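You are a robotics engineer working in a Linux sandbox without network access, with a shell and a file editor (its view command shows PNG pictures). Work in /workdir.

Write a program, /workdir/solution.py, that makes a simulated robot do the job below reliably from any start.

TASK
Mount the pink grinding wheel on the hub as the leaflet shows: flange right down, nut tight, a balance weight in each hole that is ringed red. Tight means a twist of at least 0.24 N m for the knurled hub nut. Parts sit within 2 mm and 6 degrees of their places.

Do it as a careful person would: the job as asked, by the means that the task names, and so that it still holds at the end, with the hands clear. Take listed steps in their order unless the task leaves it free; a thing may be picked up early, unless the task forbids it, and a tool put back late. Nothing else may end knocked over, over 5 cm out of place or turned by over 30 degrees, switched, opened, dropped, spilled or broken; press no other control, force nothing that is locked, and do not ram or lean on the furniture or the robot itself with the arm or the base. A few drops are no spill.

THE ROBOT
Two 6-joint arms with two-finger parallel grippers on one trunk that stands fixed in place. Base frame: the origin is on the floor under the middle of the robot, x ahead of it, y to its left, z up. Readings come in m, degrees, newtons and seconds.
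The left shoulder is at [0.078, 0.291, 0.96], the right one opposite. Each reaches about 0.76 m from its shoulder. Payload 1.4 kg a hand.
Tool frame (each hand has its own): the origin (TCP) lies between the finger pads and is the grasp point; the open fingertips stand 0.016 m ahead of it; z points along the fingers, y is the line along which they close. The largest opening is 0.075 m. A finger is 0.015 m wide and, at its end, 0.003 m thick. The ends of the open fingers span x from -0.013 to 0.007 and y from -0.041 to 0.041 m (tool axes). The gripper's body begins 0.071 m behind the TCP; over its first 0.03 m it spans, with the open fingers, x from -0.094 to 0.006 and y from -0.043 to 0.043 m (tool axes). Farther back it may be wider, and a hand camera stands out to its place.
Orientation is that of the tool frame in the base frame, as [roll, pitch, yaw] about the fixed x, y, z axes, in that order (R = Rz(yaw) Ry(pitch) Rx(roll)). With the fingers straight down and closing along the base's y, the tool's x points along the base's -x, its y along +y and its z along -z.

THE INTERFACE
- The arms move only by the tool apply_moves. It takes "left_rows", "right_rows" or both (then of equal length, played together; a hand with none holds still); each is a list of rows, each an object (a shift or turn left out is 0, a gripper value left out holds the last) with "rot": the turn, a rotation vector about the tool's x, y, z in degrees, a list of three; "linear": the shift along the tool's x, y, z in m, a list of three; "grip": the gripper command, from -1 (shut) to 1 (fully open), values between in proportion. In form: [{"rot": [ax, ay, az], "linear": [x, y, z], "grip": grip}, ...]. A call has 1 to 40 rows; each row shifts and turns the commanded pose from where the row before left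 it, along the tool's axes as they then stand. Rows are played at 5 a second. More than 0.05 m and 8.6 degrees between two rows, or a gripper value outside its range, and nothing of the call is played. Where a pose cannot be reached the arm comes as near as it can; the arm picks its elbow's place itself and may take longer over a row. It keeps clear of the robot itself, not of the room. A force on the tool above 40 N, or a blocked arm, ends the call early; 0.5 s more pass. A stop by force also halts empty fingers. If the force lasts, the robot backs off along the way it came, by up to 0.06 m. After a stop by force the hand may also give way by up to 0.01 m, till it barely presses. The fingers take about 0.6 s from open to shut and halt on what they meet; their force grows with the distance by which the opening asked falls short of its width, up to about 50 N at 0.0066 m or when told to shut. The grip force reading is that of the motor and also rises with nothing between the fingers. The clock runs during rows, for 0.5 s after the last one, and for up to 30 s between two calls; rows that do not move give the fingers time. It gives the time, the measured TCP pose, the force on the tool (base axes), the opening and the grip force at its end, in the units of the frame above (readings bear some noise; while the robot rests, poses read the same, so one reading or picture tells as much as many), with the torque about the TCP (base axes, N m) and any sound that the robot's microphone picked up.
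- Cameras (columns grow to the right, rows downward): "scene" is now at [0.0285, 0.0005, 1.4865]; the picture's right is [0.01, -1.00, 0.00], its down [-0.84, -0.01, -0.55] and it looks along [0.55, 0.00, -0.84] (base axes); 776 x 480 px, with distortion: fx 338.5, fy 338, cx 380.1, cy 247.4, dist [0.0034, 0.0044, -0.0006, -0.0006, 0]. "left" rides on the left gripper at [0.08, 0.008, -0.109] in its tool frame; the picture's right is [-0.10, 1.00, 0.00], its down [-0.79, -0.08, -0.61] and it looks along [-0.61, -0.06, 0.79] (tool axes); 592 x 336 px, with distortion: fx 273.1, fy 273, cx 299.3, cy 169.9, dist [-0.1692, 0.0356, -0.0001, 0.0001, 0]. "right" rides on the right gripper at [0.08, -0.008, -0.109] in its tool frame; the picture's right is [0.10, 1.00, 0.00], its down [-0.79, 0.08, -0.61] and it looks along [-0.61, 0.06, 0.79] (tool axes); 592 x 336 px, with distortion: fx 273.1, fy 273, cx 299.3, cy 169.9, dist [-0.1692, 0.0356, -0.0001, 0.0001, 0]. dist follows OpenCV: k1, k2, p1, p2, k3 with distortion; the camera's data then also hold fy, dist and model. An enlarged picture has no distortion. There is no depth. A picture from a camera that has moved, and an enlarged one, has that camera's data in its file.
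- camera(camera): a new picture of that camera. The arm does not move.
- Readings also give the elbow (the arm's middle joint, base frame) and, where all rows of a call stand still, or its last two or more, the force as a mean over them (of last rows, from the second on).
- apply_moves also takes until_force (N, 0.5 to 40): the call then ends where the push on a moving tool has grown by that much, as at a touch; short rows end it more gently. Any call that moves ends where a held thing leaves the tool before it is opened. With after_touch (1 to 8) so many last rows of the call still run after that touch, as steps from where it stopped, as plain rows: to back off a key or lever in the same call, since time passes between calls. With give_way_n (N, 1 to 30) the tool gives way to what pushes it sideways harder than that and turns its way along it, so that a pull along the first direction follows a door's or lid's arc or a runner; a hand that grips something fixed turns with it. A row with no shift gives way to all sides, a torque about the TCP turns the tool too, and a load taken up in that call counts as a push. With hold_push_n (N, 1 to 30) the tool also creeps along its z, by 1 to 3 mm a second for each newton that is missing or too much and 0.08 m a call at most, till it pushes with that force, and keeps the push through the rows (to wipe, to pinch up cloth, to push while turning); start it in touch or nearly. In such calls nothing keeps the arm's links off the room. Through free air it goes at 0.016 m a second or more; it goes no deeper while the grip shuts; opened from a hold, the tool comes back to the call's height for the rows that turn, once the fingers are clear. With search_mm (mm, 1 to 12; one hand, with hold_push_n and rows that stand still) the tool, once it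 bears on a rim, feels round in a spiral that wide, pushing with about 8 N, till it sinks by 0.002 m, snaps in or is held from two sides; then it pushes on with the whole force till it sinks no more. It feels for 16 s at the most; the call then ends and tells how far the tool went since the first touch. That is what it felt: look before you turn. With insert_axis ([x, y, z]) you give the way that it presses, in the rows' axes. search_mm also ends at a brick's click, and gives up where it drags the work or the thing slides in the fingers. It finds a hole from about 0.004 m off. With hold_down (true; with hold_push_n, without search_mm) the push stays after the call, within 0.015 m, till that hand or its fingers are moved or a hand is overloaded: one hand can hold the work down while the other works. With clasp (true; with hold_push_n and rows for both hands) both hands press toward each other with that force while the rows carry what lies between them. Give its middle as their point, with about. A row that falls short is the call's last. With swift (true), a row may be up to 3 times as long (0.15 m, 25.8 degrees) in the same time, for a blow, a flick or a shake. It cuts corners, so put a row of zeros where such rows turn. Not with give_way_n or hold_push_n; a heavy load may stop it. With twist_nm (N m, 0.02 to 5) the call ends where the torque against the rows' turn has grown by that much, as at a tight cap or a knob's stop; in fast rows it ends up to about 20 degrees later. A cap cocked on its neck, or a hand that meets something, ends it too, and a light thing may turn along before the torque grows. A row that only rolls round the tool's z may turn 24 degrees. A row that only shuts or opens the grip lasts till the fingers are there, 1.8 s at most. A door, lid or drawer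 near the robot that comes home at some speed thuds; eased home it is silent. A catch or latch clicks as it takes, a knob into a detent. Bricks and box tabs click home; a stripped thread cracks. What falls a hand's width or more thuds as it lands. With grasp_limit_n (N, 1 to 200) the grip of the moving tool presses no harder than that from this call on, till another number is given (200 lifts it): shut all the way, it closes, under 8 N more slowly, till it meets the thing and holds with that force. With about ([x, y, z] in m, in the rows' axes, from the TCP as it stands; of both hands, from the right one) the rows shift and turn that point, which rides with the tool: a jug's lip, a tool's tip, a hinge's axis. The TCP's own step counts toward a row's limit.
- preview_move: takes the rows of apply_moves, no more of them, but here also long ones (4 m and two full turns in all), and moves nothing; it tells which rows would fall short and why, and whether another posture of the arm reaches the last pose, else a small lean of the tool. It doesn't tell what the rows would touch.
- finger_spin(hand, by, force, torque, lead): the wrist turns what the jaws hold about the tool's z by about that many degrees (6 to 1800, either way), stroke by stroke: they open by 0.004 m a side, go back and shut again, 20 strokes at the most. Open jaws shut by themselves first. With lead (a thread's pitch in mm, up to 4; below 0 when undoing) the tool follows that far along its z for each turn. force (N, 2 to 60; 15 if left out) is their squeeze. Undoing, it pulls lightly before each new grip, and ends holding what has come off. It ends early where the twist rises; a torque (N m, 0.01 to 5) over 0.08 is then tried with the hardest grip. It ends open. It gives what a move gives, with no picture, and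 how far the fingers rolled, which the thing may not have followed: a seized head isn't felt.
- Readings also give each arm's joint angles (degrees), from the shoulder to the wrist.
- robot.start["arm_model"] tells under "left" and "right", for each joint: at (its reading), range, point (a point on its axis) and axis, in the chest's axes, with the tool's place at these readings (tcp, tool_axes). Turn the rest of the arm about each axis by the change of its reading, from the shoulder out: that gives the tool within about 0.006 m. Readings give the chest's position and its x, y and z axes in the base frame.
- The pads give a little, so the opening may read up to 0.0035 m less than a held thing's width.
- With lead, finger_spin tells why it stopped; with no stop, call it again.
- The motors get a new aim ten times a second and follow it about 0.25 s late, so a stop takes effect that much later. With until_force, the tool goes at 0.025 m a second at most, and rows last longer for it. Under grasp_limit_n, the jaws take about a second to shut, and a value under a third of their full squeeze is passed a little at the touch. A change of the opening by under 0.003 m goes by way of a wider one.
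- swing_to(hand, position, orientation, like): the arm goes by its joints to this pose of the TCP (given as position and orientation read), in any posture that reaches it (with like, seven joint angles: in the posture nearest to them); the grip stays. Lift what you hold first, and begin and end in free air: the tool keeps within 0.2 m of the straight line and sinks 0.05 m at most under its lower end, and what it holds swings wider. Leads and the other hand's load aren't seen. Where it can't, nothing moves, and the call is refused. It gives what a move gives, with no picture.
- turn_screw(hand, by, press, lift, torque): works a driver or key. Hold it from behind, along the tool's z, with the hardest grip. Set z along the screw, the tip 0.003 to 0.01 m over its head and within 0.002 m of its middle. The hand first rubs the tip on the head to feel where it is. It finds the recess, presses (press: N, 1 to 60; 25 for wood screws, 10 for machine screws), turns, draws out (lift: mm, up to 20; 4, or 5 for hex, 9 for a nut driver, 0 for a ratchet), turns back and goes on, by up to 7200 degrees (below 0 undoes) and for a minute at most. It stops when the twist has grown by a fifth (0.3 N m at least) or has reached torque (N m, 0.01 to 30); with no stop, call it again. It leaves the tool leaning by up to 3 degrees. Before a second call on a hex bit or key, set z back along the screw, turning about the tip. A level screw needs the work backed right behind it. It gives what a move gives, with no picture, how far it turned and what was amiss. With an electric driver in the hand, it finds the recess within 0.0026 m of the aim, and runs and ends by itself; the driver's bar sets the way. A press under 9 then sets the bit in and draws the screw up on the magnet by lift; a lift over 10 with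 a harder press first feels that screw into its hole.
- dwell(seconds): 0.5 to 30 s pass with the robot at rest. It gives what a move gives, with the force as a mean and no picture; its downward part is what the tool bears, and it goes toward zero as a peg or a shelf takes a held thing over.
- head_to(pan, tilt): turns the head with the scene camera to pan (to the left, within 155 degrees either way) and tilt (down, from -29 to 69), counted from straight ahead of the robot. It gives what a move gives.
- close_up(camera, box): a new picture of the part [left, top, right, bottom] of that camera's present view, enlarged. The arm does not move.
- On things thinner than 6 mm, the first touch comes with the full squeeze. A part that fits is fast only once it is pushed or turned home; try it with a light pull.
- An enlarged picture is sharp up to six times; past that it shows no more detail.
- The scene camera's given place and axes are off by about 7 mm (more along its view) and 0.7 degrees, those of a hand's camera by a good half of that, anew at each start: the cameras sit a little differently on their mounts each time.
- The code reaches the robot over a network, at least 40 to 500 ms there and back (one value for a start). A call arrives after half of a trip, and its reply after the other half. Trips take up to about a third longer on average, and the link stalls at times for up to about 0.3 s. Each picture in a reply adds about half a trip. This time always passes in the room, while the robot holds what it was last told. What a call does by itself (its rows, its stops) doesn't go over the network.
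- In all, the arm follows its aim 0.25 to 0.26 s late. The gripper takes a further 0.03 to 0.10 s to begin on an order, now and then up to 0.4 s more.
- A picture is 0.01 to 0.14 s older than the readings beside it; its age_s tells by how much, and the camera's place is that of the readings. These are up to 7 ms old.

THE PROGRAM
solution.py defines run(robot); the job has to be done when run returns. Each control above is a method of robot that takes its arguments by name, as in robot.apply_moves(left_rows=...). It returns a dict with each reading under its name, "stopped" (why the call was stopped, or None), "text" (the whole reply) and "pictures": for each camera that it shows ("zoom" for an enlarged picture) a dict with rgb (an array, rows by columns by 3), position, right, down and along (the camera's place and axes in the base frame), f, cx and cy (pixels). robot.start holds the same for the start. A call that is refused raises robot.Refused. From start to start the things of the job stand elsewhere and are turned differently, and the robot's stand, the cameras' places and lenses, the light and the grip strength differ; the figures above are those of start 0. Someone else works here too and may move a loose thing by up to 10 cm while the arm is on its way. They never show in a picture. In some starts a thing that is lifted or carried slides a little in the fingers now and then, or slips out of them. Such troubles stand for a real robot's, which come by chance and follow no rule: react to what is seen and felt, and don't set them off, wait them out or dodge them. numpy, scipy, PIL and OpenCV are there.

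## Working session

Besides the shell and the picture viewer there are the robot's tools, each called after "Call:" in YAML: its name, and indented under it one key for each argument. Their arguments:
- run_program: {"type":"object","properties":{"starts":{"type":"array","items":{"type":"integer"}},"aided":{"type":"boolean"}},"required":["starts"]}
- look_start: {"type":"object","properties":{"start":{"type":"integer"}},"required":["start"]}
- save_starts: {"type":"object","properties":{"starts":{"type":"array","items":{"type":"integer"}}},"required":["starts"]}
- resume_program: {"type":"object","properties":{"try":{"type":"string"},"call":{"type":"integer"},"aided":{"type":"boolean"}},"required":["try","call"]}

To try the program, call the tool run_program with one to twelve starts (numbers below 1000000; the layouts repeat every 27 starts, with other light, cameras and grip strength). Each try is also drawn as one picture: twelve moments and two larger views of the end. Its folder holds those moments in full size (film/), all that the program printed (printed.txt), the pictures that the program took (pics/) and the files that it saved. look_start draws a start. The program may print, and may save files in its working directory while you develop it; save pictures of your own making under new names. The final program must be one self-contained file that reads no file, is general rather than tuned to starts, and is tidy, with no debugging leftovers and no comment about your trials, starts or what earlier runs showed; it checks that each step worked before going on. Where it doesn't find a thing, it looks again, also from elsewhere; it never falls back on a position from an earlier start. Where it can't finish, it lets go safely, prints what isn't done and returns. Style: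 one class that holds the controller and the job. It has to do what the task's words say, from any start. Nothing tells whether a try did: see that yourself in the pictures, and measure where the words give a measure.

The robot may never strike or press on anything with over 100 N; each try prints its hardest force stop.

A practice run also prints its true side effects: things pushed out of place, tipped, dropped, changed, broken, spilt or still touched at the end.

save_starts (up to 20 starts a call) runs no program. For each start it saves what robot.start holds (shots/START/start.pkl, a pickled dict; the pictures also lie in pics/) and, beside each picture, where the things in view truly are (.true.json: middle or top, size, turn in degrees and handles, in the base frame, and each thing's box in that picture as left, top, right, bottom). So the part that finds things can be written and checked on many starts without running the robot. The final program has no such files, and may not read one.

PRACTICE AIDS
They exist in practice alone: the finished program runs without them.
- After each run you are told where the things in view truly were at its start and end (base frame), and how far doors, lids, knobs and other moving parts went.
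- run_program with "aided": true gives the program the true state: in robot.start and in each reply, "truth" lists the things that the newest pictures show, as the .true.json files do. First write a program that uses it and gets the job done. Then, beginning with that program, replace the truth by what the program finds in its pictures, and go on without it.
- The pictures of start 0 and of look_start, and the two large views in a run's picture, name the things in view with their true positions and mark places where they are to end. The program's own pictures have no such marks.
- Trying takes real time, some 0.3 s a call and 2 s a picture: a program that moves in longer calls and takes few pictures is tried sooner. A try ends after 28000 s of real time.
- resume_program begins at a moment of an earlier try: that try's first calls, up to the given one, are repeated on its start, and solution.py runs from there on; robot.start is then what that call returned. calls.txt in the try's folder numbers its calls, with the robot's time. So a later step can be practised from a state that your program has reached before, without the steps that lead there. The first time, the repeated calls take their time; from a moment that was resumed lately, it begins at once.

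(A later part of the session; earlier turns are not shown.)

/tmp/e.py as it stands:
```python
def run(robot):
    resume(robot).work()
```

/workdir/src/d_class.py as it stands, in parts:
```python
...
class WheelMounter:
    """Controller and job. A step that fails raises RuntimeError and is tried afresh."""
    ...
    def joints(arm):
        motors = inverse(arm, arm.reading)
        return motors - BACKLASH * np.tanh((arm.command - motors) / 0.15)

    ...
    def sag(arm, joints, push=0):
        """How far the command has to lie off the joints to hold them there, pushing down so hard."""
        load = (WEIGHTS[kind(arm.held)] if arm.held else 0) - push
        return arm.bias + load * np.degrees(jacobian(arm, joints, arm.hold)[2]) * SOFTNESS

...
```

```bash
cd /workdir && cat src/e_look.py src/f_plan.py src/h_nut.py src/i_job.py
```

```text
    # ------------------------------------------------------------ looking

    def zoom(self, arm, middle, radius):
        """Enlarged view of a ball around middle, by an arm's camera or (None) the scene's."""
        whole = dict(arm.lens, pose=self.tool(arm) @ arm.lens['pose']) if arm else self.scene
        size = np.array(whole['rgb'].shape[1::-1])
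        depth = max((middle - whole['pose'][:3, 3]) @ whole['pose'][:3, 2], 0.05)
        half = size * np.clip(radius * whole['f'] / depth / size[1], 1 / 12, 0.48)
        centre = np.clip(project(whole, middle), half, size - half)
        box = np.r_[centre - half, centre + half].round().astype(int).tolist()
        picture = self.robot.close_up(camera=arm.name if arm else 'scene', box=box)
        view = dict(picture['pictures']['zoom'], pose=whole['pose'])
        view['fingers'] = np.zeros(view['rgb'].shape[:2], np.uint8)
        for hand in [arm] if arm else self.arms:
            for piece in hand_pieces(self.opening(hand))[:-2 if arm else None]:
                view['fingers'] |= patch(view, project(view, carry(self.tool(hand), piece)))
        return view

    def zoom_on(self, arm, body, pose, span):
        points = carry(pose, part_points(body))
        middle = (points.min(0) + points.max(0)) / 2
        return self.zoom(arm, middle, norm(points - middle, axis=1).max() + span)

    def overview(self, pan=0):
        """Parks the arms and pictures the part of the bench that they can reach."""
        for arm in self.arms:
            self.park(arm)
        self.note(self.robot.head_to(pan=pan, tilt=55))
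        self.scene = as_view(self.robot.camera(camera='scene')['pictures']['scene'])
        return self.zoom(None, np.array([0.5, 0.05, self.bench]), 0.3)

    def restings(self, name):
        """Poses in which a part may rest over a point of the bench, the usual ones first."""
        spins = turn('z', np.arange(0, 360, 12))
        return dict(
            hub=[[turn('z', 180)]],
            wheel=[shift(z=0.074) @ spins[:15] @ turn('y', 90), [shift(z=0.008)]],
            flange=[spins[:4]],
            nut=[[np.eye(4)]],
            weight=[[np.eye(4)], spins @ shift(-0.014, 0, 0.006) @ turn('y', 90)])[kind(name)]

    def examine(self, name, view, pixel):
        """Fits a part at a spot of the overview: its pose and the share of edges matched."""
        _, _, height, span = CUES[kind(name)]
        body, spot = self.shapes[name], on_level(view, pixel, self.bench + height)
        close = self.zoom(None, spot, 1.9 * span)
        prior = belief((30, 30, 4) if span < 0.02 else 30, (1.5, 1.5, 30))
        fits = []
        for restings in self.restings(name):
            guesses = [shift(*spot[:2], self.bench) @ resting for resting in restings]
            cradled = name == 'wheel' and tilt(guesses[0]) > 45
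            others = [(CRADLE, shift(*guesses[0][:3, 3]))] if cradled else []
            pose, matched, _ = locate([close], body, guesses, span, prior, others)
            if body['mark']:
                pose = face_mark(close, body, pose)
                pose, matched, _ = refine([close], body, pose, upright(pose), prior)
            if kind(name) == 'weight':    # a wooden corner has such an outline, but is less yellow
                yellow = sample(tint(close, YELLOW, 3), project(close, carry(pose, [(0, 0, 0.015)])))
                matched *= np.clip(yellow[0] / 0.7, 0, 1)
            fits.append((pose, matched))
        return max(fits, key=lambda fit: fit[1])

    def find(self, name, view):
        """Looks for a part among the blobs of its colour that nothing known explains."""
        colour, radius, _, _ = CUES[kind(name)]
        places = on_level(view, np.indices(view['rgb'].shape[1::-1]).T, self.bench)[..., :2]
        within = np.any([norm(places - arm.base[:2], axis=2) < 0.78 for arm in self.arms], 0)
        values = tint(view, colour) * (within & ~self.leaflet(view))
        for other, pose in self.poses.items():
            values *= ~patch(view, project(view, carry(pose, part_points(self.shapes[other]))))
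        for pixel in spots(values, radius * view['f'] / 0.85, 5):
            pose, matched = self.examine(name, view, pixel)
            if matched > MATCHED:
                self.poses[name] = pose
                return True
        return False

    @staticmethod
    def leaflet(view):
        """Mask of the white card that stands behind the work."""
        grey = tint(view, (-1, 1, 0), 1.5)
        bright = cv2.morphologyEx(tint(view, (0, 1, 0)), cv2.MORPH_TOPHAT, np.ones((61, 61)))
        white = (grey > np.percentile(grey, 85) - 0.1) & (bright > 0.3)
        white[0] = True    # closes the outline where the picture cuts it
        cards = regions(white, 31)
        return patch(view, cards[0]) if cards else np.zeros(white.shape, bool)

    def survey(self):
        """Finds the hub, how far the job has got, the loose parts and what else is in the way."""
        self.poses = {name: pose for name, pose in self.poses.items()
                      if name in ('hub', *self.mounted)}
        for pan in (0, 20, -20):
            view = self.overview(pan)
            if 'hub' not in self.poses and not self.find('hub', view):
                continue
            self.bench = self.poses['hub'][2, 3]
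            self.take_stock()
            for name in PARTS:
                if name not in self.poses:
                    self.find(name, view)
            self.note_clutter(view)
            if len(self.poses) == len(self.shapes):
                break

    def note_clutter(self, view):
        """Covers the leaflet, the block and the wheel's cradle with posts."""
        card = self.leaflet(view)
        foot = [(u, np.flatnonzero(card[:, u])[-1]) for u in np.flatnonzero(card.any(0))[::20]]
        self.clutter = [(x + 0.025 + height / 3, y, 0.03, self.bench + height + 0.04)
                        for x, y, _ in on_level(view, foot, self.bench)
                        for height in (0, 0.08, 0.16, 0.24)]
        wood = tint(view, WOOD, 2) - tint(dict(rgb=cv2.medianBlur(view['rgb'], 101)), WOOD)
        for block in regions((wood - np.median(wood) > 0.26) & ~card, 21)[:4]:
            rim = on_level(view, block[::9], self.bench + 0.022)
            self.clutter += [(x, y, 0.004, z) for x, y, z in rim]
            for name in (self.poses.keys() - self.mounted) & {*PARTS[3:]}:    # these may stand in it
                foot = on_level(view, project(view, self.poses[name][:3, 3]), self.bench + 0.015)
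                if (ConvexHull(rim[:, :2]).equations @ (*foot[:2], 1)).max() < -0.008:
                    self.poses[name][:3, 3] = foot
        if 'wheel' in self.poses and tilt(self.poses['wheel']) > 45:
            line = carry(self.poses['wheel'], [(0, y, 0) for y in (-0.05, -0.017, 0.017, 0.05)])
            self.cradle = [(x, y, 0.028, self.bench + 0.044) for x, y, _ in line]
        self.clutter += self.cradle

    def take_stock(self):
        """Counts the next part as mounted if the scene camera shows it in its place."""
        if 'flange' in self.mounted:    # it may turn within its play
            self.poses['flange'] = self.inspect('flange')[0]
        for name in PARTS[len(self.mounted):][:1]:
            pose, down = self.inspect(name)
            if pose is not None:
                self.poses[name] = pose
            self.threaded = down and name == 'nut'
            if down and (name != 'nut' or self.tight):
                self.mounted.append(name)
        if 'flange' in self.mounted and not self.ringed:
            self.find_rings()

    def inspect(self, name):
        """A part's pose on the hub (None if it isn't there), and whether it is down."""
        seat, body, top = self.seat(name), self.shapes[name], RIMS[kind(name)][0][0] / 1000
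        others = [(self.shapes[other], self.poses[other]) for other in ('hub', *self.mounted)
                  if other != name]
        guesses, degrees = [shift(z=top / 2) @ seat], 0.2
        if name in ('wheel', 'flange') and name not in self.mounted:    # these can jam askew
            spins, degrees = turn('z', np.arange(0, 360, 60)), 10
            guesses += list(guesses[0] @ spins @ turn('x', 12) @ inv(spins))
        view = self.zoom_on(None, body, guesses[0], top / 3)
        pose, _, _ = locate([view], body, guesses, top / 2, belief(10, (degrees, degrees, 3)), others)
        ray = (pose - view['pose'])[:3, 3]
        pose = shift(*ray * ((seat - pose)[:2, 3] @ ray[:2]) / (ray[:2] @ ray[:2])) @ pose
        prior = belief((0.05, 2, 5), (degrees, degrees, 3))
        pose, matched, _ = refine([view], body, pose, pose, prior, others)
        _, aside, height = (pose - seat)[:3, 3] * 1000
        log('INSPECT',name,'q %.2f aside %.1f height %.1f tilt %.1f yaw %.1f'%(matched,aside,height,tilt(pose),heading(inv(seat)@pose)))
        there = matched > 0.55 and abs(aside) < 1.5 + 150 * top
        if name in self.mounted or there and -4 < height < DEPTHS[kind(name)][2] and tilt(pose) < 3:
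            rest = shift(z=height / 1000 * (name == 'nut' and not self.tight))
            return seat @ rest @ turn('z', heading(inv(seat) @ pose)), True
        if body['mark']:
            pose = face_mark(view, body, pose, 3)
        return pose if there and height > 0 else None, False

    def find_rings(self):
        """Notes which holes of the mounted flange are ringed red."""
        pose = self.poses['flange']
        circle = carry(turn('z', np.arange(0, 360, 20)), [(5.2, 0, 10)])[:, 0]
        reds = redness(self.zoom_on(None, self.shapes['flange'], pose, 0.005), pose,
                       [circle + (x, y, 0) for x, y in FLANGE_HOLES])
        log('REDS',reds)
        self.ringed = [FLANGE_HOLES[i] for i in np.argsort(reds)[-2:]]

    def calibrate(self, arm):
        """Learns from the fingers where the camera sits, and from the hub where the arm is."""
        self.grip(arm, 0.075)
        hub, body = self.poses['hub'], self.shapes['hub']
        azimuths, leans = np.meshgrid(np.arange(-90, 91, 5), (20, 30, 40))
        poses = shift(*hub[:3, 3] + (0, 0, 0.06)) @ leaning(azimuths, leans) @ shift(0.03, 0, -0.17)
        for roll in (-30, 30, 0, -50, 50):
            options = self.joints_for(arm, poses).reshape(-1, 6)
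            ease = np.minimum(margin(options), 15) - np.nan_to_num(abs(options[:, 5] - roll))
            self.travel(arm, options[ease.argmax()])
            if not arm.sightings and not self.find_fingers(arm):
                continue
            wrist = self.tool(arm) @ inv(HAND)
            errors = [0] if arm.sightings else [-12, -6, 0, 6, 12]
            guesses = [wrist @ turn('x', x) @ turn('y', y) @ inv(wrist) @ hub
                       for x in errors for y in errors]
            for view_span, span in ((0.04 + max(errors) / 300, 0.03), (0.005, 0.005)):
                view = self.zoom_on(arm, body, np.mean(guesses, 0), view_span)
                seen, matched, _ = locate([view], body, guesses, span, belief(30, 6))
                guesses = [seen]
            if matched > 0.6:
                self.reconcile(arm, seen, hub)
            if len(arm.sightings) == 2:
                break
        self.park(arm)
        if not arm.sightings:
            raise RuntimeError(f'the {arm.name} camera does not find the hub')

    def find_fingers(self, arm):
        tool = self.tool(arm)
        view = self.zoom(arm, carry(tool, (-0.01, 0, -0.01)), 0.036)
        view.pop('fingers')
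        seen, matched, _ = locate([view], finger_shape(self.opening(arm)), [tool], 0.025,
                                  belief(10, 0.1))
        if matched > MATCHED:
            arm.lens['pose'] = inv(seen) @ view['pose']
        return matched > MATCHED

    def reconcile(self, arm, seen, known):
        """Fits the arm's joint zeros and place to all its sightings of things known."""
        arm.sightings.append((self.joints(arm), inv(self.tool(arm)) @ seen, known))
        scale = 1 / np.r_[[0.002] * 3, np.radians([0.6] * 3)]

        def misfit(x):
            return np.concatenate([x[:6] / 2, x[6:] / 0.015] + [
                gap(shift(*x[6:]) @ forward(arm, joints + x[:6]) @ relative, pose) * scale
                for joints, relative, pose in arm.sightings])

        best = least_squares(misfit, np.zeros(9)).x
        arm.zero = best[:6]
        arm.offset = arm.stand = shift(*best[6:])

    # ------------------------------------------------------------ planning

    def awkwardness(self, name, poses, opening, rise=0.05):
        """For each arm, the cost of working at tool poses: near joint limits or other things."""
        stations = np.array([poses, poses @ shift(z=-0.035), shift(z=rise) @ poses])
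        costs = np.zeros((len(self.arms), *poses.shape[:-2]))
        for arm, cost in zip(self.arms, costs):
            joints = self.joints_for(arm, stations)
            spare = np.fmin(margin(joints).min(0), 500 * pedestal_gap(arm, joints[0]) - 2)
            cost += np.exp((8 - spare) / 3.5)
            near = spare > -15
            if near.any():
                room = self.room(arm, joints[:, near], opening, name, 0.15).min(0)
                cost[near] += (np.exp((0.004 - room) / 0.002)
                               + ((joints[0, near, 4:] / (70, 120)) ** 2).sum(1))
        return costs

    def plan(self, name):
        """Cheapest way to carry a part: cost, arm, grasp, and the part's pose at the end.

        Only the flange has to end at a given turn. It, or a weight that has fallen over, may be
        set down on the way for a new grip.
        """
        start = self.poses[name]
        lying = kind(name) == 'weight' and tilt(start) > 45
        options, lean_costs = grasps(name, lying)
        seats, cants = self.seat(name) @ options, [0]
        if name == 'wheel':
            cants = [0, -5, 5]    # the play in its cradle extends the reach
            # Unless it hangs straight down it swivels; held aslant it leaves room under the hand.
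            lean_costs = lean_costs + (norm((start @ options - start)[..., :2, 3], axis=2)
                                       * (tilt(start) > 45) / 0.012) ** 2
            seats = seats @ turn('x', 3 * seats[..., 2, 1])
            seats[..., 2, 3] += 0.009
        taking = np.min([self.awkwardness(name, start @ options @ turn('x', cant),
                                          OPENINGS[kind(name)]) + abs(cant) for cant in cants], 0)
        giving = self.awkwardness(name, seats, RELEASES[kind(name)]) + lean_costs
        ways = [(seats, giving, turns, 0) for turns in range(1 if name == 'flange' else len(options))]
        onward = giving.min(1, keepdims=True) if lying else giving
        for spot in self.free_spots(name) if lying or name == 'flange' else ():
            for resting in self.restings(name)[1][::3] if lying else [np.eye(4)]:
                stops = spot @ resting @ options
                stopping = self.awkwardness(name, stops, OPENINGS[kind(name)])
                ways += [(stops, stopping + lean_costs * (not lying), turns,
                          10 + (np.roll(stopping, -turns, 1) + onward).min())
                         for turns in range(1 if lying else len(options))]
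        totals = np.array([taking + np.roll(costs, -turns, 1) + rest for _, costs, turns, rest in ways])
        way, arm, i, j = np.unravel_index(totals.argmin(), totals.shape)
        tools, _, turns, _ = ways[way]
        end = np.roll(tools, -turns, 0)[i, j] @ inv(options[i, j])
        return totals.min(), self.arms[arm], options[i, j], end

    def pair_weights(self):
        """Pairs the two weights with the two holes in the easier way."""
        pairings, costs = (self.ringed, self.ringed[::-1]), []
        for self.ringed in pairings:
            costs.append(sum(self.plan(name)[0] for name in PARTS[3:] if name in self.poses))
        self.ringed = pairings[np.argmin(costs)]

    def free_spots(self, name):
        """Clear places on the bench, in easy reach and among the things that stand there."""
        posts = np.array(self.clutter + [post for other in self.poses.keys() - {name}
                                         for post in posts_of(self.shapes[other], self.poses[other])])
        things = np.array([pose[:2, 3] for pose in self.poses.values()] + [c[:2] for c in self.cradle])
        axes = np.linspace(things.min(0) + 0.02, things.max(0) - 0.02, 30).T
        places = np.stack(np.meshgrid(*axes), -1).reshape(-1, 2)
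        space = (norm(places[:, None] - posts[:, :2], axis=2) - posts[:, 2]).min(1)
        reach = np.min([abs(norm(places - arm.base[:2], axis=1) - 0.4) for arm in self.arms], 0)
        merit = np.minimum(space, 0.075) - 0.1 * reach - 0.1 * np.abs(places[:, 1])
        places = places[np.argsort(-merit)][space[np.argsort(-merit)] > 0.05]
        for _ in range(4):
            if len(places):
                yield shift(*places[0], self.bench)
                places = places[norm(places - places[0], axis=1) > 0.09]

    def seat(self, name):
        if kind(name) == 'weight':
            x, y = self.ringed[PARTS.index(name) - 3]
            return self.poses['flange'] @ shift(x / 1000, y / 1000, SEATS['weight'] - SEATS['flange'])
        return self.poses['hub'] @ shift(z=SEATS[name])


    # ------------------------------------------------------------ the nut

    def longest_stroke(self):
        """The arm, and its grasps in clockwise order, that turn the nut farthest in one go."""
        options, lean_costs = grasps('nut')
        free = self.awkwardness('nut', self.poses['nut'] @ options, OPENINGS['nut'], 0.02) < 4
        strokes = []
        for arm, first, lean in np.argwhere(free):
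            turns = first - np.arange(len(options))
            turns = turns[:free[arm, turns, lean].argmin()]
            strokes.append((len(turns) - 3 * lean_costs[lean], self.arms[arm], options[turns, lean]))
        return max(strokes, key=lambda stroke: stroke[0])[1:]

    def twist_to(self, arm, poses, limit):
        """Turns the gripped nut through tool poses: the torque then read, or None if stopped."""
        commands, _ = self.lead(arm, np.vstack([self.joints(arm), self.joints_for(arm, poses)]))
        if not self.play(arm, self.pace(arm, commands[1:], 1) + [commands[-1]] * 2, twist_nm=limit):
            return self.state[arm.name + '_moment'][2]

    def stroke(self, arm, poses, enough):
        """One clockwise stroke with the nut gripped anew; as twist_to.

        Given a torque that is enough, it goes step by step and ends there.
        """
        self.grip(arm, 0)
        if abs(self.opening(arm) - WIDTHS['nut']) > 0.003:
            raise RuntimeError('the fingers missed the nut')
        for part in poses[1:, None] if enough else [poses[1:]]:
            torque = self.twist_to(arm, part, 2 * TWIST if enough else TWIST / 2)
            if torque is None or enough and torque > enough:
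                break
        self.ease(arm)
        self.grip(arm, OPENINGS['nut'])
        return torque

    def screw(self):
        """Runs the nut down its thread and tightens it."""
        arm, grips = self.longest_stroke()
        self.grip(arm, OPENINGS['nut'])
        self.travel(arm, self.joints_for(arm, self.poses['nut'] @ grips[0] @ shift(z=-0.035)))
        self.take_bearings(arm, 0.02)
        arm.engaged = True
        self.straight(arm, self.poses['nut'] @ grips[0])
        idle, enough = [0.15], None    # what the joints' friction alone makes the torque read
        for _ in range(int(MOST_TURNS * 48 / len(grips))):
            self.settle(arm, self.poses['nut'] @ grips[0], 2.5, 2, 3, lambda: self.follow_nut(arm))
            poses = self.poses['nut'] @ grips
            torque = self.stroke(arm, shift(z=-0.001) @ poses, enough)
            if enough and torque is not None and torque > enough:
                self.follow_nut(arm)
                self.tight = (self.poses['nut'] - self.seat('nut'))[2, 3] < 0.0015
                return self.back_out(arm)
            if torque is None or torque > np.median(idle) + TWIST / 3:
                enough = np.median(idle) + TWIST
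            else:
                idle, enough = idle + [torque], None
            reached = norm(poses - self.tool(arm), axis=(1, 2)).argmin()
            self.follow(arm, self.joints_for(arm, poses[reached::-1]))
        raise RuntimeError('the nut does not get tight')

    def follow_nut(self, arm):
        """Looks how far down its thread the nut has come."""
        self.take_bearings(arm, 0.006)
        guess = self.seat('nut')
        guess[2, 3] = self.poses['nut'][2, 3]
        view = self.zoom_on(arm, self.shapes['nut'], guess, 0.006)
        pose, matched, _ = locate([view], self.shapes['nut'], [guess], 0.004, belief((0.05, 0.05, 4), 0.3))
        if matched > 0.3:
            self.poses['nut'] = pose

    # ------------------------------------------------------------ the job

    def advance(self, name, tries):
        """Does the next thing that a part needs."""
        for missing in {'hub', name} - self.poses.keys():
            raise RuntimeError(f'the {missing} is nowhere to be seen')
        for arm in self.arms:
            if not arm.sightings:
                self.calibrate(arm)
        if name == 'nut' and self.threaded:
            return self.screw()
        away = (self.poses[name] - self.seat(name))[:3, 3] * 1000
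        if name in ('wheel', 'flange') and norm(away) < RIMS[name][-1][0] - 2 and tries % 3:
            return self.press_home(name)
        if name == 'first weight':
            self.pair_weights()
        cost, arm, grasp, end = self.plan(name)
        log('PLAN',name,'%.1f'%cost,arm.name,'lean %.0f'%(180-tilt(grasp)),self.joints_for(arm,self.poses[name]@grasp).round(),self.joints_for(arm,end@grasp).round(),end[:3,3]*1000)
        if cost > 1500:
            raise RuntimeError(f'there is no safe way to grip the {name}')
        self.pick(arm, name, grasp, min(0.015 + 0.005 * tries, 0.04))
        if norm((end - self.seat(name))[:2, 3]) < 0.01:
            self.place(arm, end)
        else:
            self.set_down(arm, end)

    def let_go(self, arm):
        """Frees a hand after a failed step; its load stays on the hub or goes back where it was."""
        if arm.held:
            rim = shift(z=RIMS[kind(arm.held)][0][0] / 1000) @ self.seat(arm.held)
            if self.sunk(arm, rim) > PAST:
                return self.release(arm)
            self.lift(arm, rim[2, 3] + 0.02)
            arm.offset, pose = arm.origin
            self.set_down(arm, pose)
        elif arm.engaged:
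            self.grip(arm, max(self.opening(arm), min(self.opening(arm) + 0.015, 0.044)))
            self.back_out(arm)

    def work(self):
        tries = dict.fromkeys(PARTS, 0)
        while max(tries.values()) <= MOST_TRIES:
            name = PARTS[len(self.mounted)]
            tries[name] += 1
            try:
                for arm in self.arms:
                    self.let_go(arm)
                self.survey()
                if len(self.mounted) == len(PARTS):
                    return print('Done: wheel, flange, nut and both weights are mounted.')
                name = PARTS[len(self.mounted)]
                if tries[name] <= MOST_TRIES:
                    self.advance(name, tries[name])
            except (RuntimeError, self.robot.Refused) as problem:
                log('PROBLEM',problem)
                print(f'While mounting the {name}: {problem}.')
        for arm in self.arms:
            with suppress(RuntimeError, self.robot.Refused):
                self.let_go(arm)
                self.park(arm)
        print('Not mounted:', ', '.join(PARTS[len(self.mounted):]))


def run(robot):
    WheelMounter(robot).work()
```

```bash
cd /workdir && cat src/c_arm.py tools/dev.py tools/build.sh tools/sm.py tools/lg.sh
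```

```text
# ---------------------------------------------------------------- arm geometry
# Joints, in degrees: swing, shoulder, elbow, wrist pitch, wrist yaw, roll.

LOWEST = np.array([-140, -88, 30, -88, -88, -118])
HIGHEST = np.array([140, 118, 175, 88, 88, 118])
SHOULDER, UPPER_ARM, FOREARM, CRANK, WRIST = 0.02, 0.264, 0.245, 0.06, 0.074
HAND = shift(0.044, 0, 0.1663)
FOREARM_POINTS = np.linspace((0, 0, 0), (0, 0, -0.12), 4)    # within 4.5 cm of these
RAISE = np.array([0, -5, 1, 0, 0, 0])    # lifts the hand by about 4 cm
PEDESTAL = (-4.85, 0, 5, 0.86)    # the robot's own base plate, as a post: x, y, radius, top
BACKLASH = np.array([0.17, 0, 0, 0, 0.1, 0.07])    # the motors' play to either side
SOFTNESS = np.array([0.72, 0.72, 0.72, 5.7, 5.7, 5.7])    # degrees for a newton metre
ROUGHNESS = np.array([0.05, 0.13, 0.16, 0.04, 0.04, 0.5])    # scatter of the smallest steps


def forearm_end(arm, joints):
    return (shift(*arm.base) @ turn('z', joints[..., 0]) @ shift(SHOULDER)
            @ turn('y', joints[..., 1]) @ shift(z=UPPER_ARM)
            @ turn('y', joints[..., 2]) @ shift(-CRANK, 0, FOREARM))


def forward(arm, joints):
    return (forearm_end(arm, joints) @ turn('y', joints[..., 3]) @ shift(z=WRIST)
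            @ turn('x', joints[..., 4]) @ turn('z', joints[..., 5]) @ HAND)


def inverse(arm, pose):
    """Joint angles for tool poses; not a number where a pose is too far away."""
    x, y, z = np.moveaxis((pose @ inv(HAND))[..., :3, 3] - arm.base, -1, 0)
    swing = np.arctan2(y, x)
    local = turn('z', -np.degrees(swing)) @ pose
    pitch = (np.arctan2(local[..., 0, 2], local[..., 2, 2]) + 0.5) % (2 * np.pi) - 0.5
    out, up = np.hypot(x, y) - SHOULDER - WRIST * np.sin(pitch), z - WRIST * np.cos(pitch)
    link = np.hypot(FOREARM, CRANK)
    with np.errstate(invalid='ignore'):
        bend = np.arccos((out ** 2 + up ** 2 - UPPER_ARM ** 2 - link ** 2) / (2 * UPPER_ARM * link))
    shoulder = np.arctan2(out, up) - np.arctan2(np.sin(bend), UPPER_ARM / link + np.cos(bend))
    elbow = bend + np.arctan2(CRANK, FOREARM)
    return np.degrees(np.stack([swing, shoulder, elbow, pitch - shoulder - elbow,
                                -np.arcsin(np.clip(local[..., 1, 2], -1, 1)),
                                np.arctan2(local[..., 1, 0], local[..., 1, 1])], -1))


def margin(joints):
    """Degrees to the nearest joint limit."""
    return np.nan_to_num(np.minimum(joints - LOWEST, HIGHEST - joints).min(-1), nan=-90)


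def pedestal_gap(arm, joints):
    """How far the forearm's end is from where the robot's guard for its own base stops it."""
    beyond = forearm_end(arm, joints)[..., [0, 2], 3] - (0.15, 0.845)
    return norm(np.maximum(beyond, 0), axis=-1) - 0.06


def jacobian(arm, joints, point=np.eye(4)):
    """How a frame riding on the tool shifts and turns for a degree of each joint."""
    poses = forward(arm, joints + np.vstack([np.zeros(6), np.eye(6) * 0.01])) @ point
    return np.transpose([gap(poses[0], pose) * 100 for pose in poses[1:]])


def leaning(azimuth, lean):
    """Tool pointing down, its fingertips swung by lean towards azimuth."""
    return turn('z', azimuth) @ turn('y', 180 - lean)


def finger_sections(opening):
    """Corners of cuts across both fingers, from tip to root, in the tool frame."""
    return np.array([[[(x, side * (opening * 500 + t), z) for x in (slant, 5) for t in (0, thick)]
                      for z, slant, thick in ((16.5, -8, 3), (4, -18, 5), (-6, -25, 6.6),
                                              (-25, -37, 14), (-50, -54, 25), (-71, -70, 25))]
                     for side in (-1, 1)]) / 1000


def hand_pieces(opening):
    """Convex pieces of the fingers, then the gripper's body, the wrist and the camera."""
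    boxes = [((-94, -44, 6), (-45, 0, 45), (-71, -105)),
             ((-80, -44, -8), (-38, 38), (-135, -170, -205))]
    camera = [(x, y, z) for x, z in ((103, -124), (90, -104), (45, -115), (45, -135), (85, -138))
              for y in (-21, 21)]
    return ([np.vstack(cuts) for finger in finger_sections(opening)
             for cuts in zip(finger, finger[1:])]
            + [np.stack(np.meshgrid(*box), -1).reshape(-1, 3) / 1000 for box in boxes]
            + [np.array(camera) / 1000])


def hand_points(opening):
    """Points on the hand and on the line of sight from its camera to the fingertips."""
    sight = np.linspace((0.008, 0, 0), (0.06, 0, -0.08), 9)
    return np.unique(np.vstack([*hand_pieces(opening), sight]), axis=0)


def hand_distance(points, opening):
    """Roughly how far points, given in the tool frame, lie outside the hand."""
    faces = [np.unique(ConvexHull(piece).equations.round(5), axis=0) for piece in hand_pieces(opening)]
    return np.min([(points @ face[:, :3].T + face[:, 3]).max(-1) for face in faces], 0)


def part_points(body):
    """Points on the outside of a shape."""
    return np.array([(r * np.cos(a), r * np.sin(a), z) for _, profile in body['solids']
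                     for r, z in profile for a in np.radians(range(0, 360, 30))]) / 1000


def posts_of(body, pose):
    """Upright posts (x, y, radius, top) that cover a shape."""
    if abs(pose[2, 2]) > 0.95:
        return [(*pose[:2, 3], r / 1000, pose[2, 3] + pose[2, 2] * z / 1000)
                for r, z in dict(body['solids'][0][1]).items()]
    return [(x, y, 0.004, z) for x, y, z in carry(pose, part_points(body)) if z >= pose[2, 3]]


def clearance(points, posts, slack=0):
    """Least distance from each set of points to the posts; below zero inside one."""
    least = np.full(points.shape[:-2], 0.05)
    low, high = points.reshape(-1, 3).min(0) - 0.1, points.reshape(-1, 3).max(0) + 0.1
    xs, ys, zs = np.moveaxis(points, -1, 0).astype(np.float32, order='C')
    for x, y, radius, top in np.float32(posts):
        if low[0] - radius < x < high[0] + radius and low[2] < top:
            aside = np.sqrt((xs - x) ** 2 + (ys - y) ** 2) - radius
            least = np.minimum(least, (np.maximum(aside, zs - top) - np.float32(slack)).min(-1))
    return least


# ======== dev hooks
import pickle,time,traceback,os
np.set_printoptions(precision=2,suppress=True,linewidth=200)
_LOG=[None];_N=[0];_M=[None];_FITS=[]
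def log(*a):
    if _LOG[0] is None: _LOG[0]=open('log.txt','w')
    print(f'[{_N[0]} t{_M[0].state["t"] if _M[0] else 0}]',*a,file=_LOG[0],flush=True)
def mm(step): return np.r_[step[:3]*1000,np.degrees(step[3:])].round(1)
class _Count:
    def __init__(s,r): s.r=r;s.start=r.start;s.Refused=r.Refused
    def __getattr__(s,n):
        def f(**k):
            _N[0]+=1
            r=getattr(s.r,n)(**k)
            extra=[l for l in r.get('text','').split('\n') if l and not l.startswith(('t:','stops so','left_','right_','chest','head pan','left joints','right joints'))]
            if extra and n not in('close_up','camera'): log('TEXT',n,extra)
            if r.get('truth'): s.truth=r['truth']
            return r
        return f
_init=WheelMounter.__init__
def _i(self,robot):
    _LOG[0]=None;_N[0]=0;_init(self,_Count(robot));_M[0]=self
WheelMounter.__init__=_i
_locate=locate
def locate(views,body,guesses,span,prior,others=()):
    r=_locate(views,body,guesses,span,prior,others)
    nm=([k for k,v in _M[0].shapes.items() if v is body]+['x'])[0].split()[-1]
    log('  fit',nm,'q %.2f'%r[1],'d',mm(gap(guesses[0],r[0])),'at',(r[0][:3,3]*1000).round(1),'tilt %.1f'%tilt(r[0]))
    ims=[]
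    for v in views:
        im=v['rgb'][...,::-1].copy()
        for P,c in((guesses[0],(255,0,255)),(r[0],(0,255,0))):
            for u,w in outline(v,body,P,others)[1][::(3 if c[0] else 1)]:
                if 0<=u<im.shape[1]-1 and 0<=w<im.shape[0]-1: im[int(w):int(w)+2,int(u):int(u)+2]=c
        ims.append(cv2.resize(im,(592,336)) if len(views)>1 else im)
    cv2.imwrite('fit%04d_%s.jpg'%(_N[0],nm),np.hstack(ims))
    if KEEP: pickle.dump(([{k:x for k,x in v.items() if k not in('toned','edges')} for v in views],body,guesses,span,prior,others),open('fit%04d_%s.pkl'%(_N[0],nm),'wb'))
    return r
KEEP=False
def _wrap(name,after=None,before=None):
    f=getattr(WheelMounter,name,None)
    if f is None: return
    def g(self,*a,**k):
        b=before(self,*a,**k) if before else None
        r=f(self,*a,**k)
        if after: after(self,r,b,*a,**k)
        return r
    setattr(WheelMounter,name,g)
_wrap('tap',lambda s,r,b,arm,step:log('    tap',step,'got',s.joints(arm)-b),lambda s,arm,step:s.joints(arm))
_wrap('follow',lambda s,r,b,arm,path,*a,**k:log('    follow',arm.name[0],len(np.atleast_2d(path)),s.joints(arm).round(0),'err',s.joints(arm)-np.atleast_2d(path)[-1],'bias',arm.bias.round(1),'lag',arm.lag.round(1)))
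_wrap('settle',lambda s,r,b,arm,goal,*a,**k:log('  settle',_N[0]-b,'calls, left',mm(gap(s.tool(arm)@arm.hold,goal))),lambda *a,**k:_N[0])
def _sight(s,r,b,arm):
    r=s.tool(arm)@arm.hold;S=s.seat(arm.held);log('  SIGHT from seat',mm(gap(S,r))[:3],'axis',np.degrees(r[:2,2]*np.sign(r[2,2])-S[:2,2]).round(1),'yaw %.1f'%heading(inv(S)@r))
_wrap('sight',_sight)
_wrap('dip',lambda s,r,b,arm,d:log('    dip',d,'got',s.joints(arm)-b,'lead',arm.command-s.joints(arm)-s.sag(arm,s.joints(arm))),lambda s,arm,d:s.joints(arm))
_wrap('work_in',lambda s,r,b,arm,*d:log('    work_in',d[1:],'got',s.joints(arm)-b,'lead',arm.command-s.joints(arm)-s.sag(arm,s.joints(arm))),lambda s,arm,*d:s.joints(arm))
_wrap('twist_to',lambda s,r,b,arm,p,*k:log('  TWIST',len(p),r if r is None else round(r,2),'Mz',s.state[arm.name+'_moment'][2],'nut h %.1f'%((s.poses['nut']-s.seat('nut'))[2,3]*1000)))
_wrap('seated',lambda s,r,b,n:log('SEATED',n,r))
_wrap('grip',lambda s,r,b,arm,*a,**k:log('  grip',a,s.opening(arm),s.state[arm.name+'_grasp_force']))
_wrap('reconcile',lambda s,r,b,arm,*a:log('  reconcile',arm.zero,arm.offset[:3,3]*1000,'res',[mm(gap(s.tool(arm,q)@x,p)) for q,x,p in arm.sightings]))
for _n in('survey','calibrate','pick','place','screw','set_down','release'):
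    _wrap(_n,None,lambda s,*a,_n=_n,**k:log(_n.upper(),[getattr(x,'name',x) for x in a if not isinstance(x,np.ndarray)]))
def checkpoint(m,tag):
    pickle.dump({k:v for k,v in m.__dict__.items() if k not in('robot','state')},open(f'cp_{tag}.pkl','wb'));log('CHECKPOINT',tag)
def restore(robot,path,n=0):
    m=WheelMounter.__new__(WheelMounter);m.__dict__=pickle.load(open(path,'rb'));m.robot=_Count(robot);m.state=robot.start;_M[0]=m;_N[0]=n;return m
def truth(m,cam='scene',names=('wheel','flange','nut','weight')):
    r=m.robot.camera(camera=cam);t=r.get('truth') or []
    t=t['things'] if isinstance(t,dict) else t
    for x in t:
        if x['name'].split()[-1] in names: log('TRUTH',x['name'],x['centre'],'yaw',x['yaw'],'tilt',x['tilt'])
def _cp(m,tag):
    d={k:v for k,v in m.__dict__.items() if k not in('robot','state')};d['state']={k:v for k,v in m.state.items() if k!='pictures'}
    pickle.dump(d,open(f'cp{_N[0]:04d}_{tag}.pkl','wb'))
_wrap('advance',None,lambda s,name,*a:_cp(s,name.split()[0]))
import re
_play=WheelMounter.play;_take=WheelMounter.take_command;_LAST=[None]
def _p(self,arm,commands,**o):
    _LAST[0]=np.vstack([arm.command,commands]);return _play(self,arm,commands,**o)
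def _t(self,arm):
    txt=self.state['text'];r=re.search(r'in row (\d+)',txt)
    if 'torque grew' not in txt:
        k=int(r.group(1)) if r else len(_LAST[0])-1
        log('  STOPPED at',self.joints(arm).round(1),'F',self.state[arm.name+'_wrist_force'],'rows',len(_LAST[0])-1,_LAST[0][max(k-2,0):k+1,1:4].round(1).tolist())
    _take(self,arm)
    if 'torque grew' not in txt: log('  RESYNC at',self.joints(arm).round(1),'cmd',arm.command.round(1),'F',self.state[arm.name+'_wrist_force'])
WheelMounter.play=_p;WheelMounter.take_command=_t
def resume(robot):
    """Restores whichever saved checkpoint matches the present readings."""
    import glob
    def d(f):
        s=pickle.load(open(f,'rb')).get('state')
        return 1e9 if not s else abs(s['t']-robot.start['t'])/100+sum(norm(np.subtract(s[k],robot.start[k])) for k in('left_joint angles','right_joint angles'))
    f=min(glob.glob('/workdir/data/cp/s*_[0-9]*.pkl'),key=d)
    m=restore(robot,f,int(f.split('_')[-1][:-4]));log('RESUMED',f,d(f));return m
#!/bin/bash
# build.sh            -> final solution.py
# build.sh dev [e.py] -> with logging hooks (and an experiment's run())
cd /workdir
if [ "$1" = dev ]; then cat src/*.py tools/dev.py $2 > solution.py; else cat src/*.py > solution.py; fi
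python3 -c "import ast;ast.parse(open('solution.py').read())"
# sm.py RUN : one compact line per stage for each start of a run
import sys,glob,re
for d in sorted(glob.glob(f'/workdir/runs/{sys.argv[1]}_start*'),key=lambda d:int(d.split('start')[-1])):
    if len(sys.argv)>2 and d.split('start')[-1] not in sys.argv[2:]: continue
    out=[];cur='';tw=[]
    try: L=open(d+'/log.txt').read().split('\n')
    except OSError: continue
    for l in L:
        m=re.match(r'\[(\d+) t([\d.]+)\] +(.*)',l)
        if not m: continue
        n,t,x=m.groups();w=x.split()
        if w[0]=='PLAN':
            i=2 if 'weight' not in x else 3
            out.append(f'\n  #{n} {w[1][:2]} {w[i+1][0]}{w[i+3]} c{w[i]}:')
        elif w[0]=='SCREW': out.append(f'\n  #{n} screw:')
        elif w[0]=='TWIST': tw.append(w[2])
        elif w[0]=='settle' and not tw and int(w[1])>0: out.append('s'+w[1])
        elif w[0] in('dip','work_in','PLACE','SET_DOWN','RELEASE'): out.append({'dip':'d','work_in':'W','PLACE':'|','SET_DOWN':'|DOWN','RELEASE':'R'}[w[0]])
        elif w[0]=='INSPECT':
            if tw: out.append(f'{len(tw)}x ..'+' '.join(tw[-5:]));tw=[]
            i=w.index('q');out.append(f'<{w[1][:2]} {w[i+1][1:]} {w[i+3]} {w[i+5]}>')
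        elif w[0]=='PROBLEM': out.append(f'\n  #{n} !! {x[8:]}')
        elif w[0]=='TEXT' and 'torque grew' not in x: out.append(f'(#{n} {x[18:90]})')
    print('==',d.split('/')[-1],' '.join(out))
#!/bin/bash
# lg.sh RUN START FROM_PATTERN [exclude regex] : log from first match on
sed -n "/$3/,\$p" /workdir/runs/$1_start$2/log.txt | grep -Ev "${4:-^$}" | sed 's/  */ /g; s/\[ /[/g; s/ \]/]/g' | cut -c1-${W:-150}
```

```bash
cd /workdir && cat >> tools/dev.py <<'EOF'
import json
_PL=[None]
_play2=WheelMounter.play
def _p2(self,arm,commands,**o):
    import sys
    before=self.joints(arm);c0=arm.command.copy();who=sys._getframe(1).f_code.co_name
    load=self.sag(arm,before)-arm.bias;held=arm.held;bias=arm.bias.copy();lag=arm.lag.copy()
    r=_play2(self,arm,commands,**o)
    if _PL[0] is None or _PL[0][1] is not self: _PL[0]=(open('plays.jsonl','w'),self)
    R=lambda x:np.round(x,3).tolist()
    print(json.dumps(dict(n=_N[0],who=who,arm=arm.name,before=R(before),c0=R(c0),cmds=R(np.atleast_2d(commands)),after=R(self.joints(arm)),held=held,load=R(self.sag(arm,self.joints(arm))-arm.bias),bias=R(bias),lag=R(lag),stopped=bool(r),eng=arm.engaged,F=self.state[arm.name+'_wrist_force'],M=self.state[arm.name+'_moment'])),file=_PL[0][0],flush=True)
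    return r
WheelMounter.play=_p2
EOF
tools/build.sh dev; df -h /workdir | tail -1
```

```text
/dev/vda        252G  7.2G   74G   9% /
```

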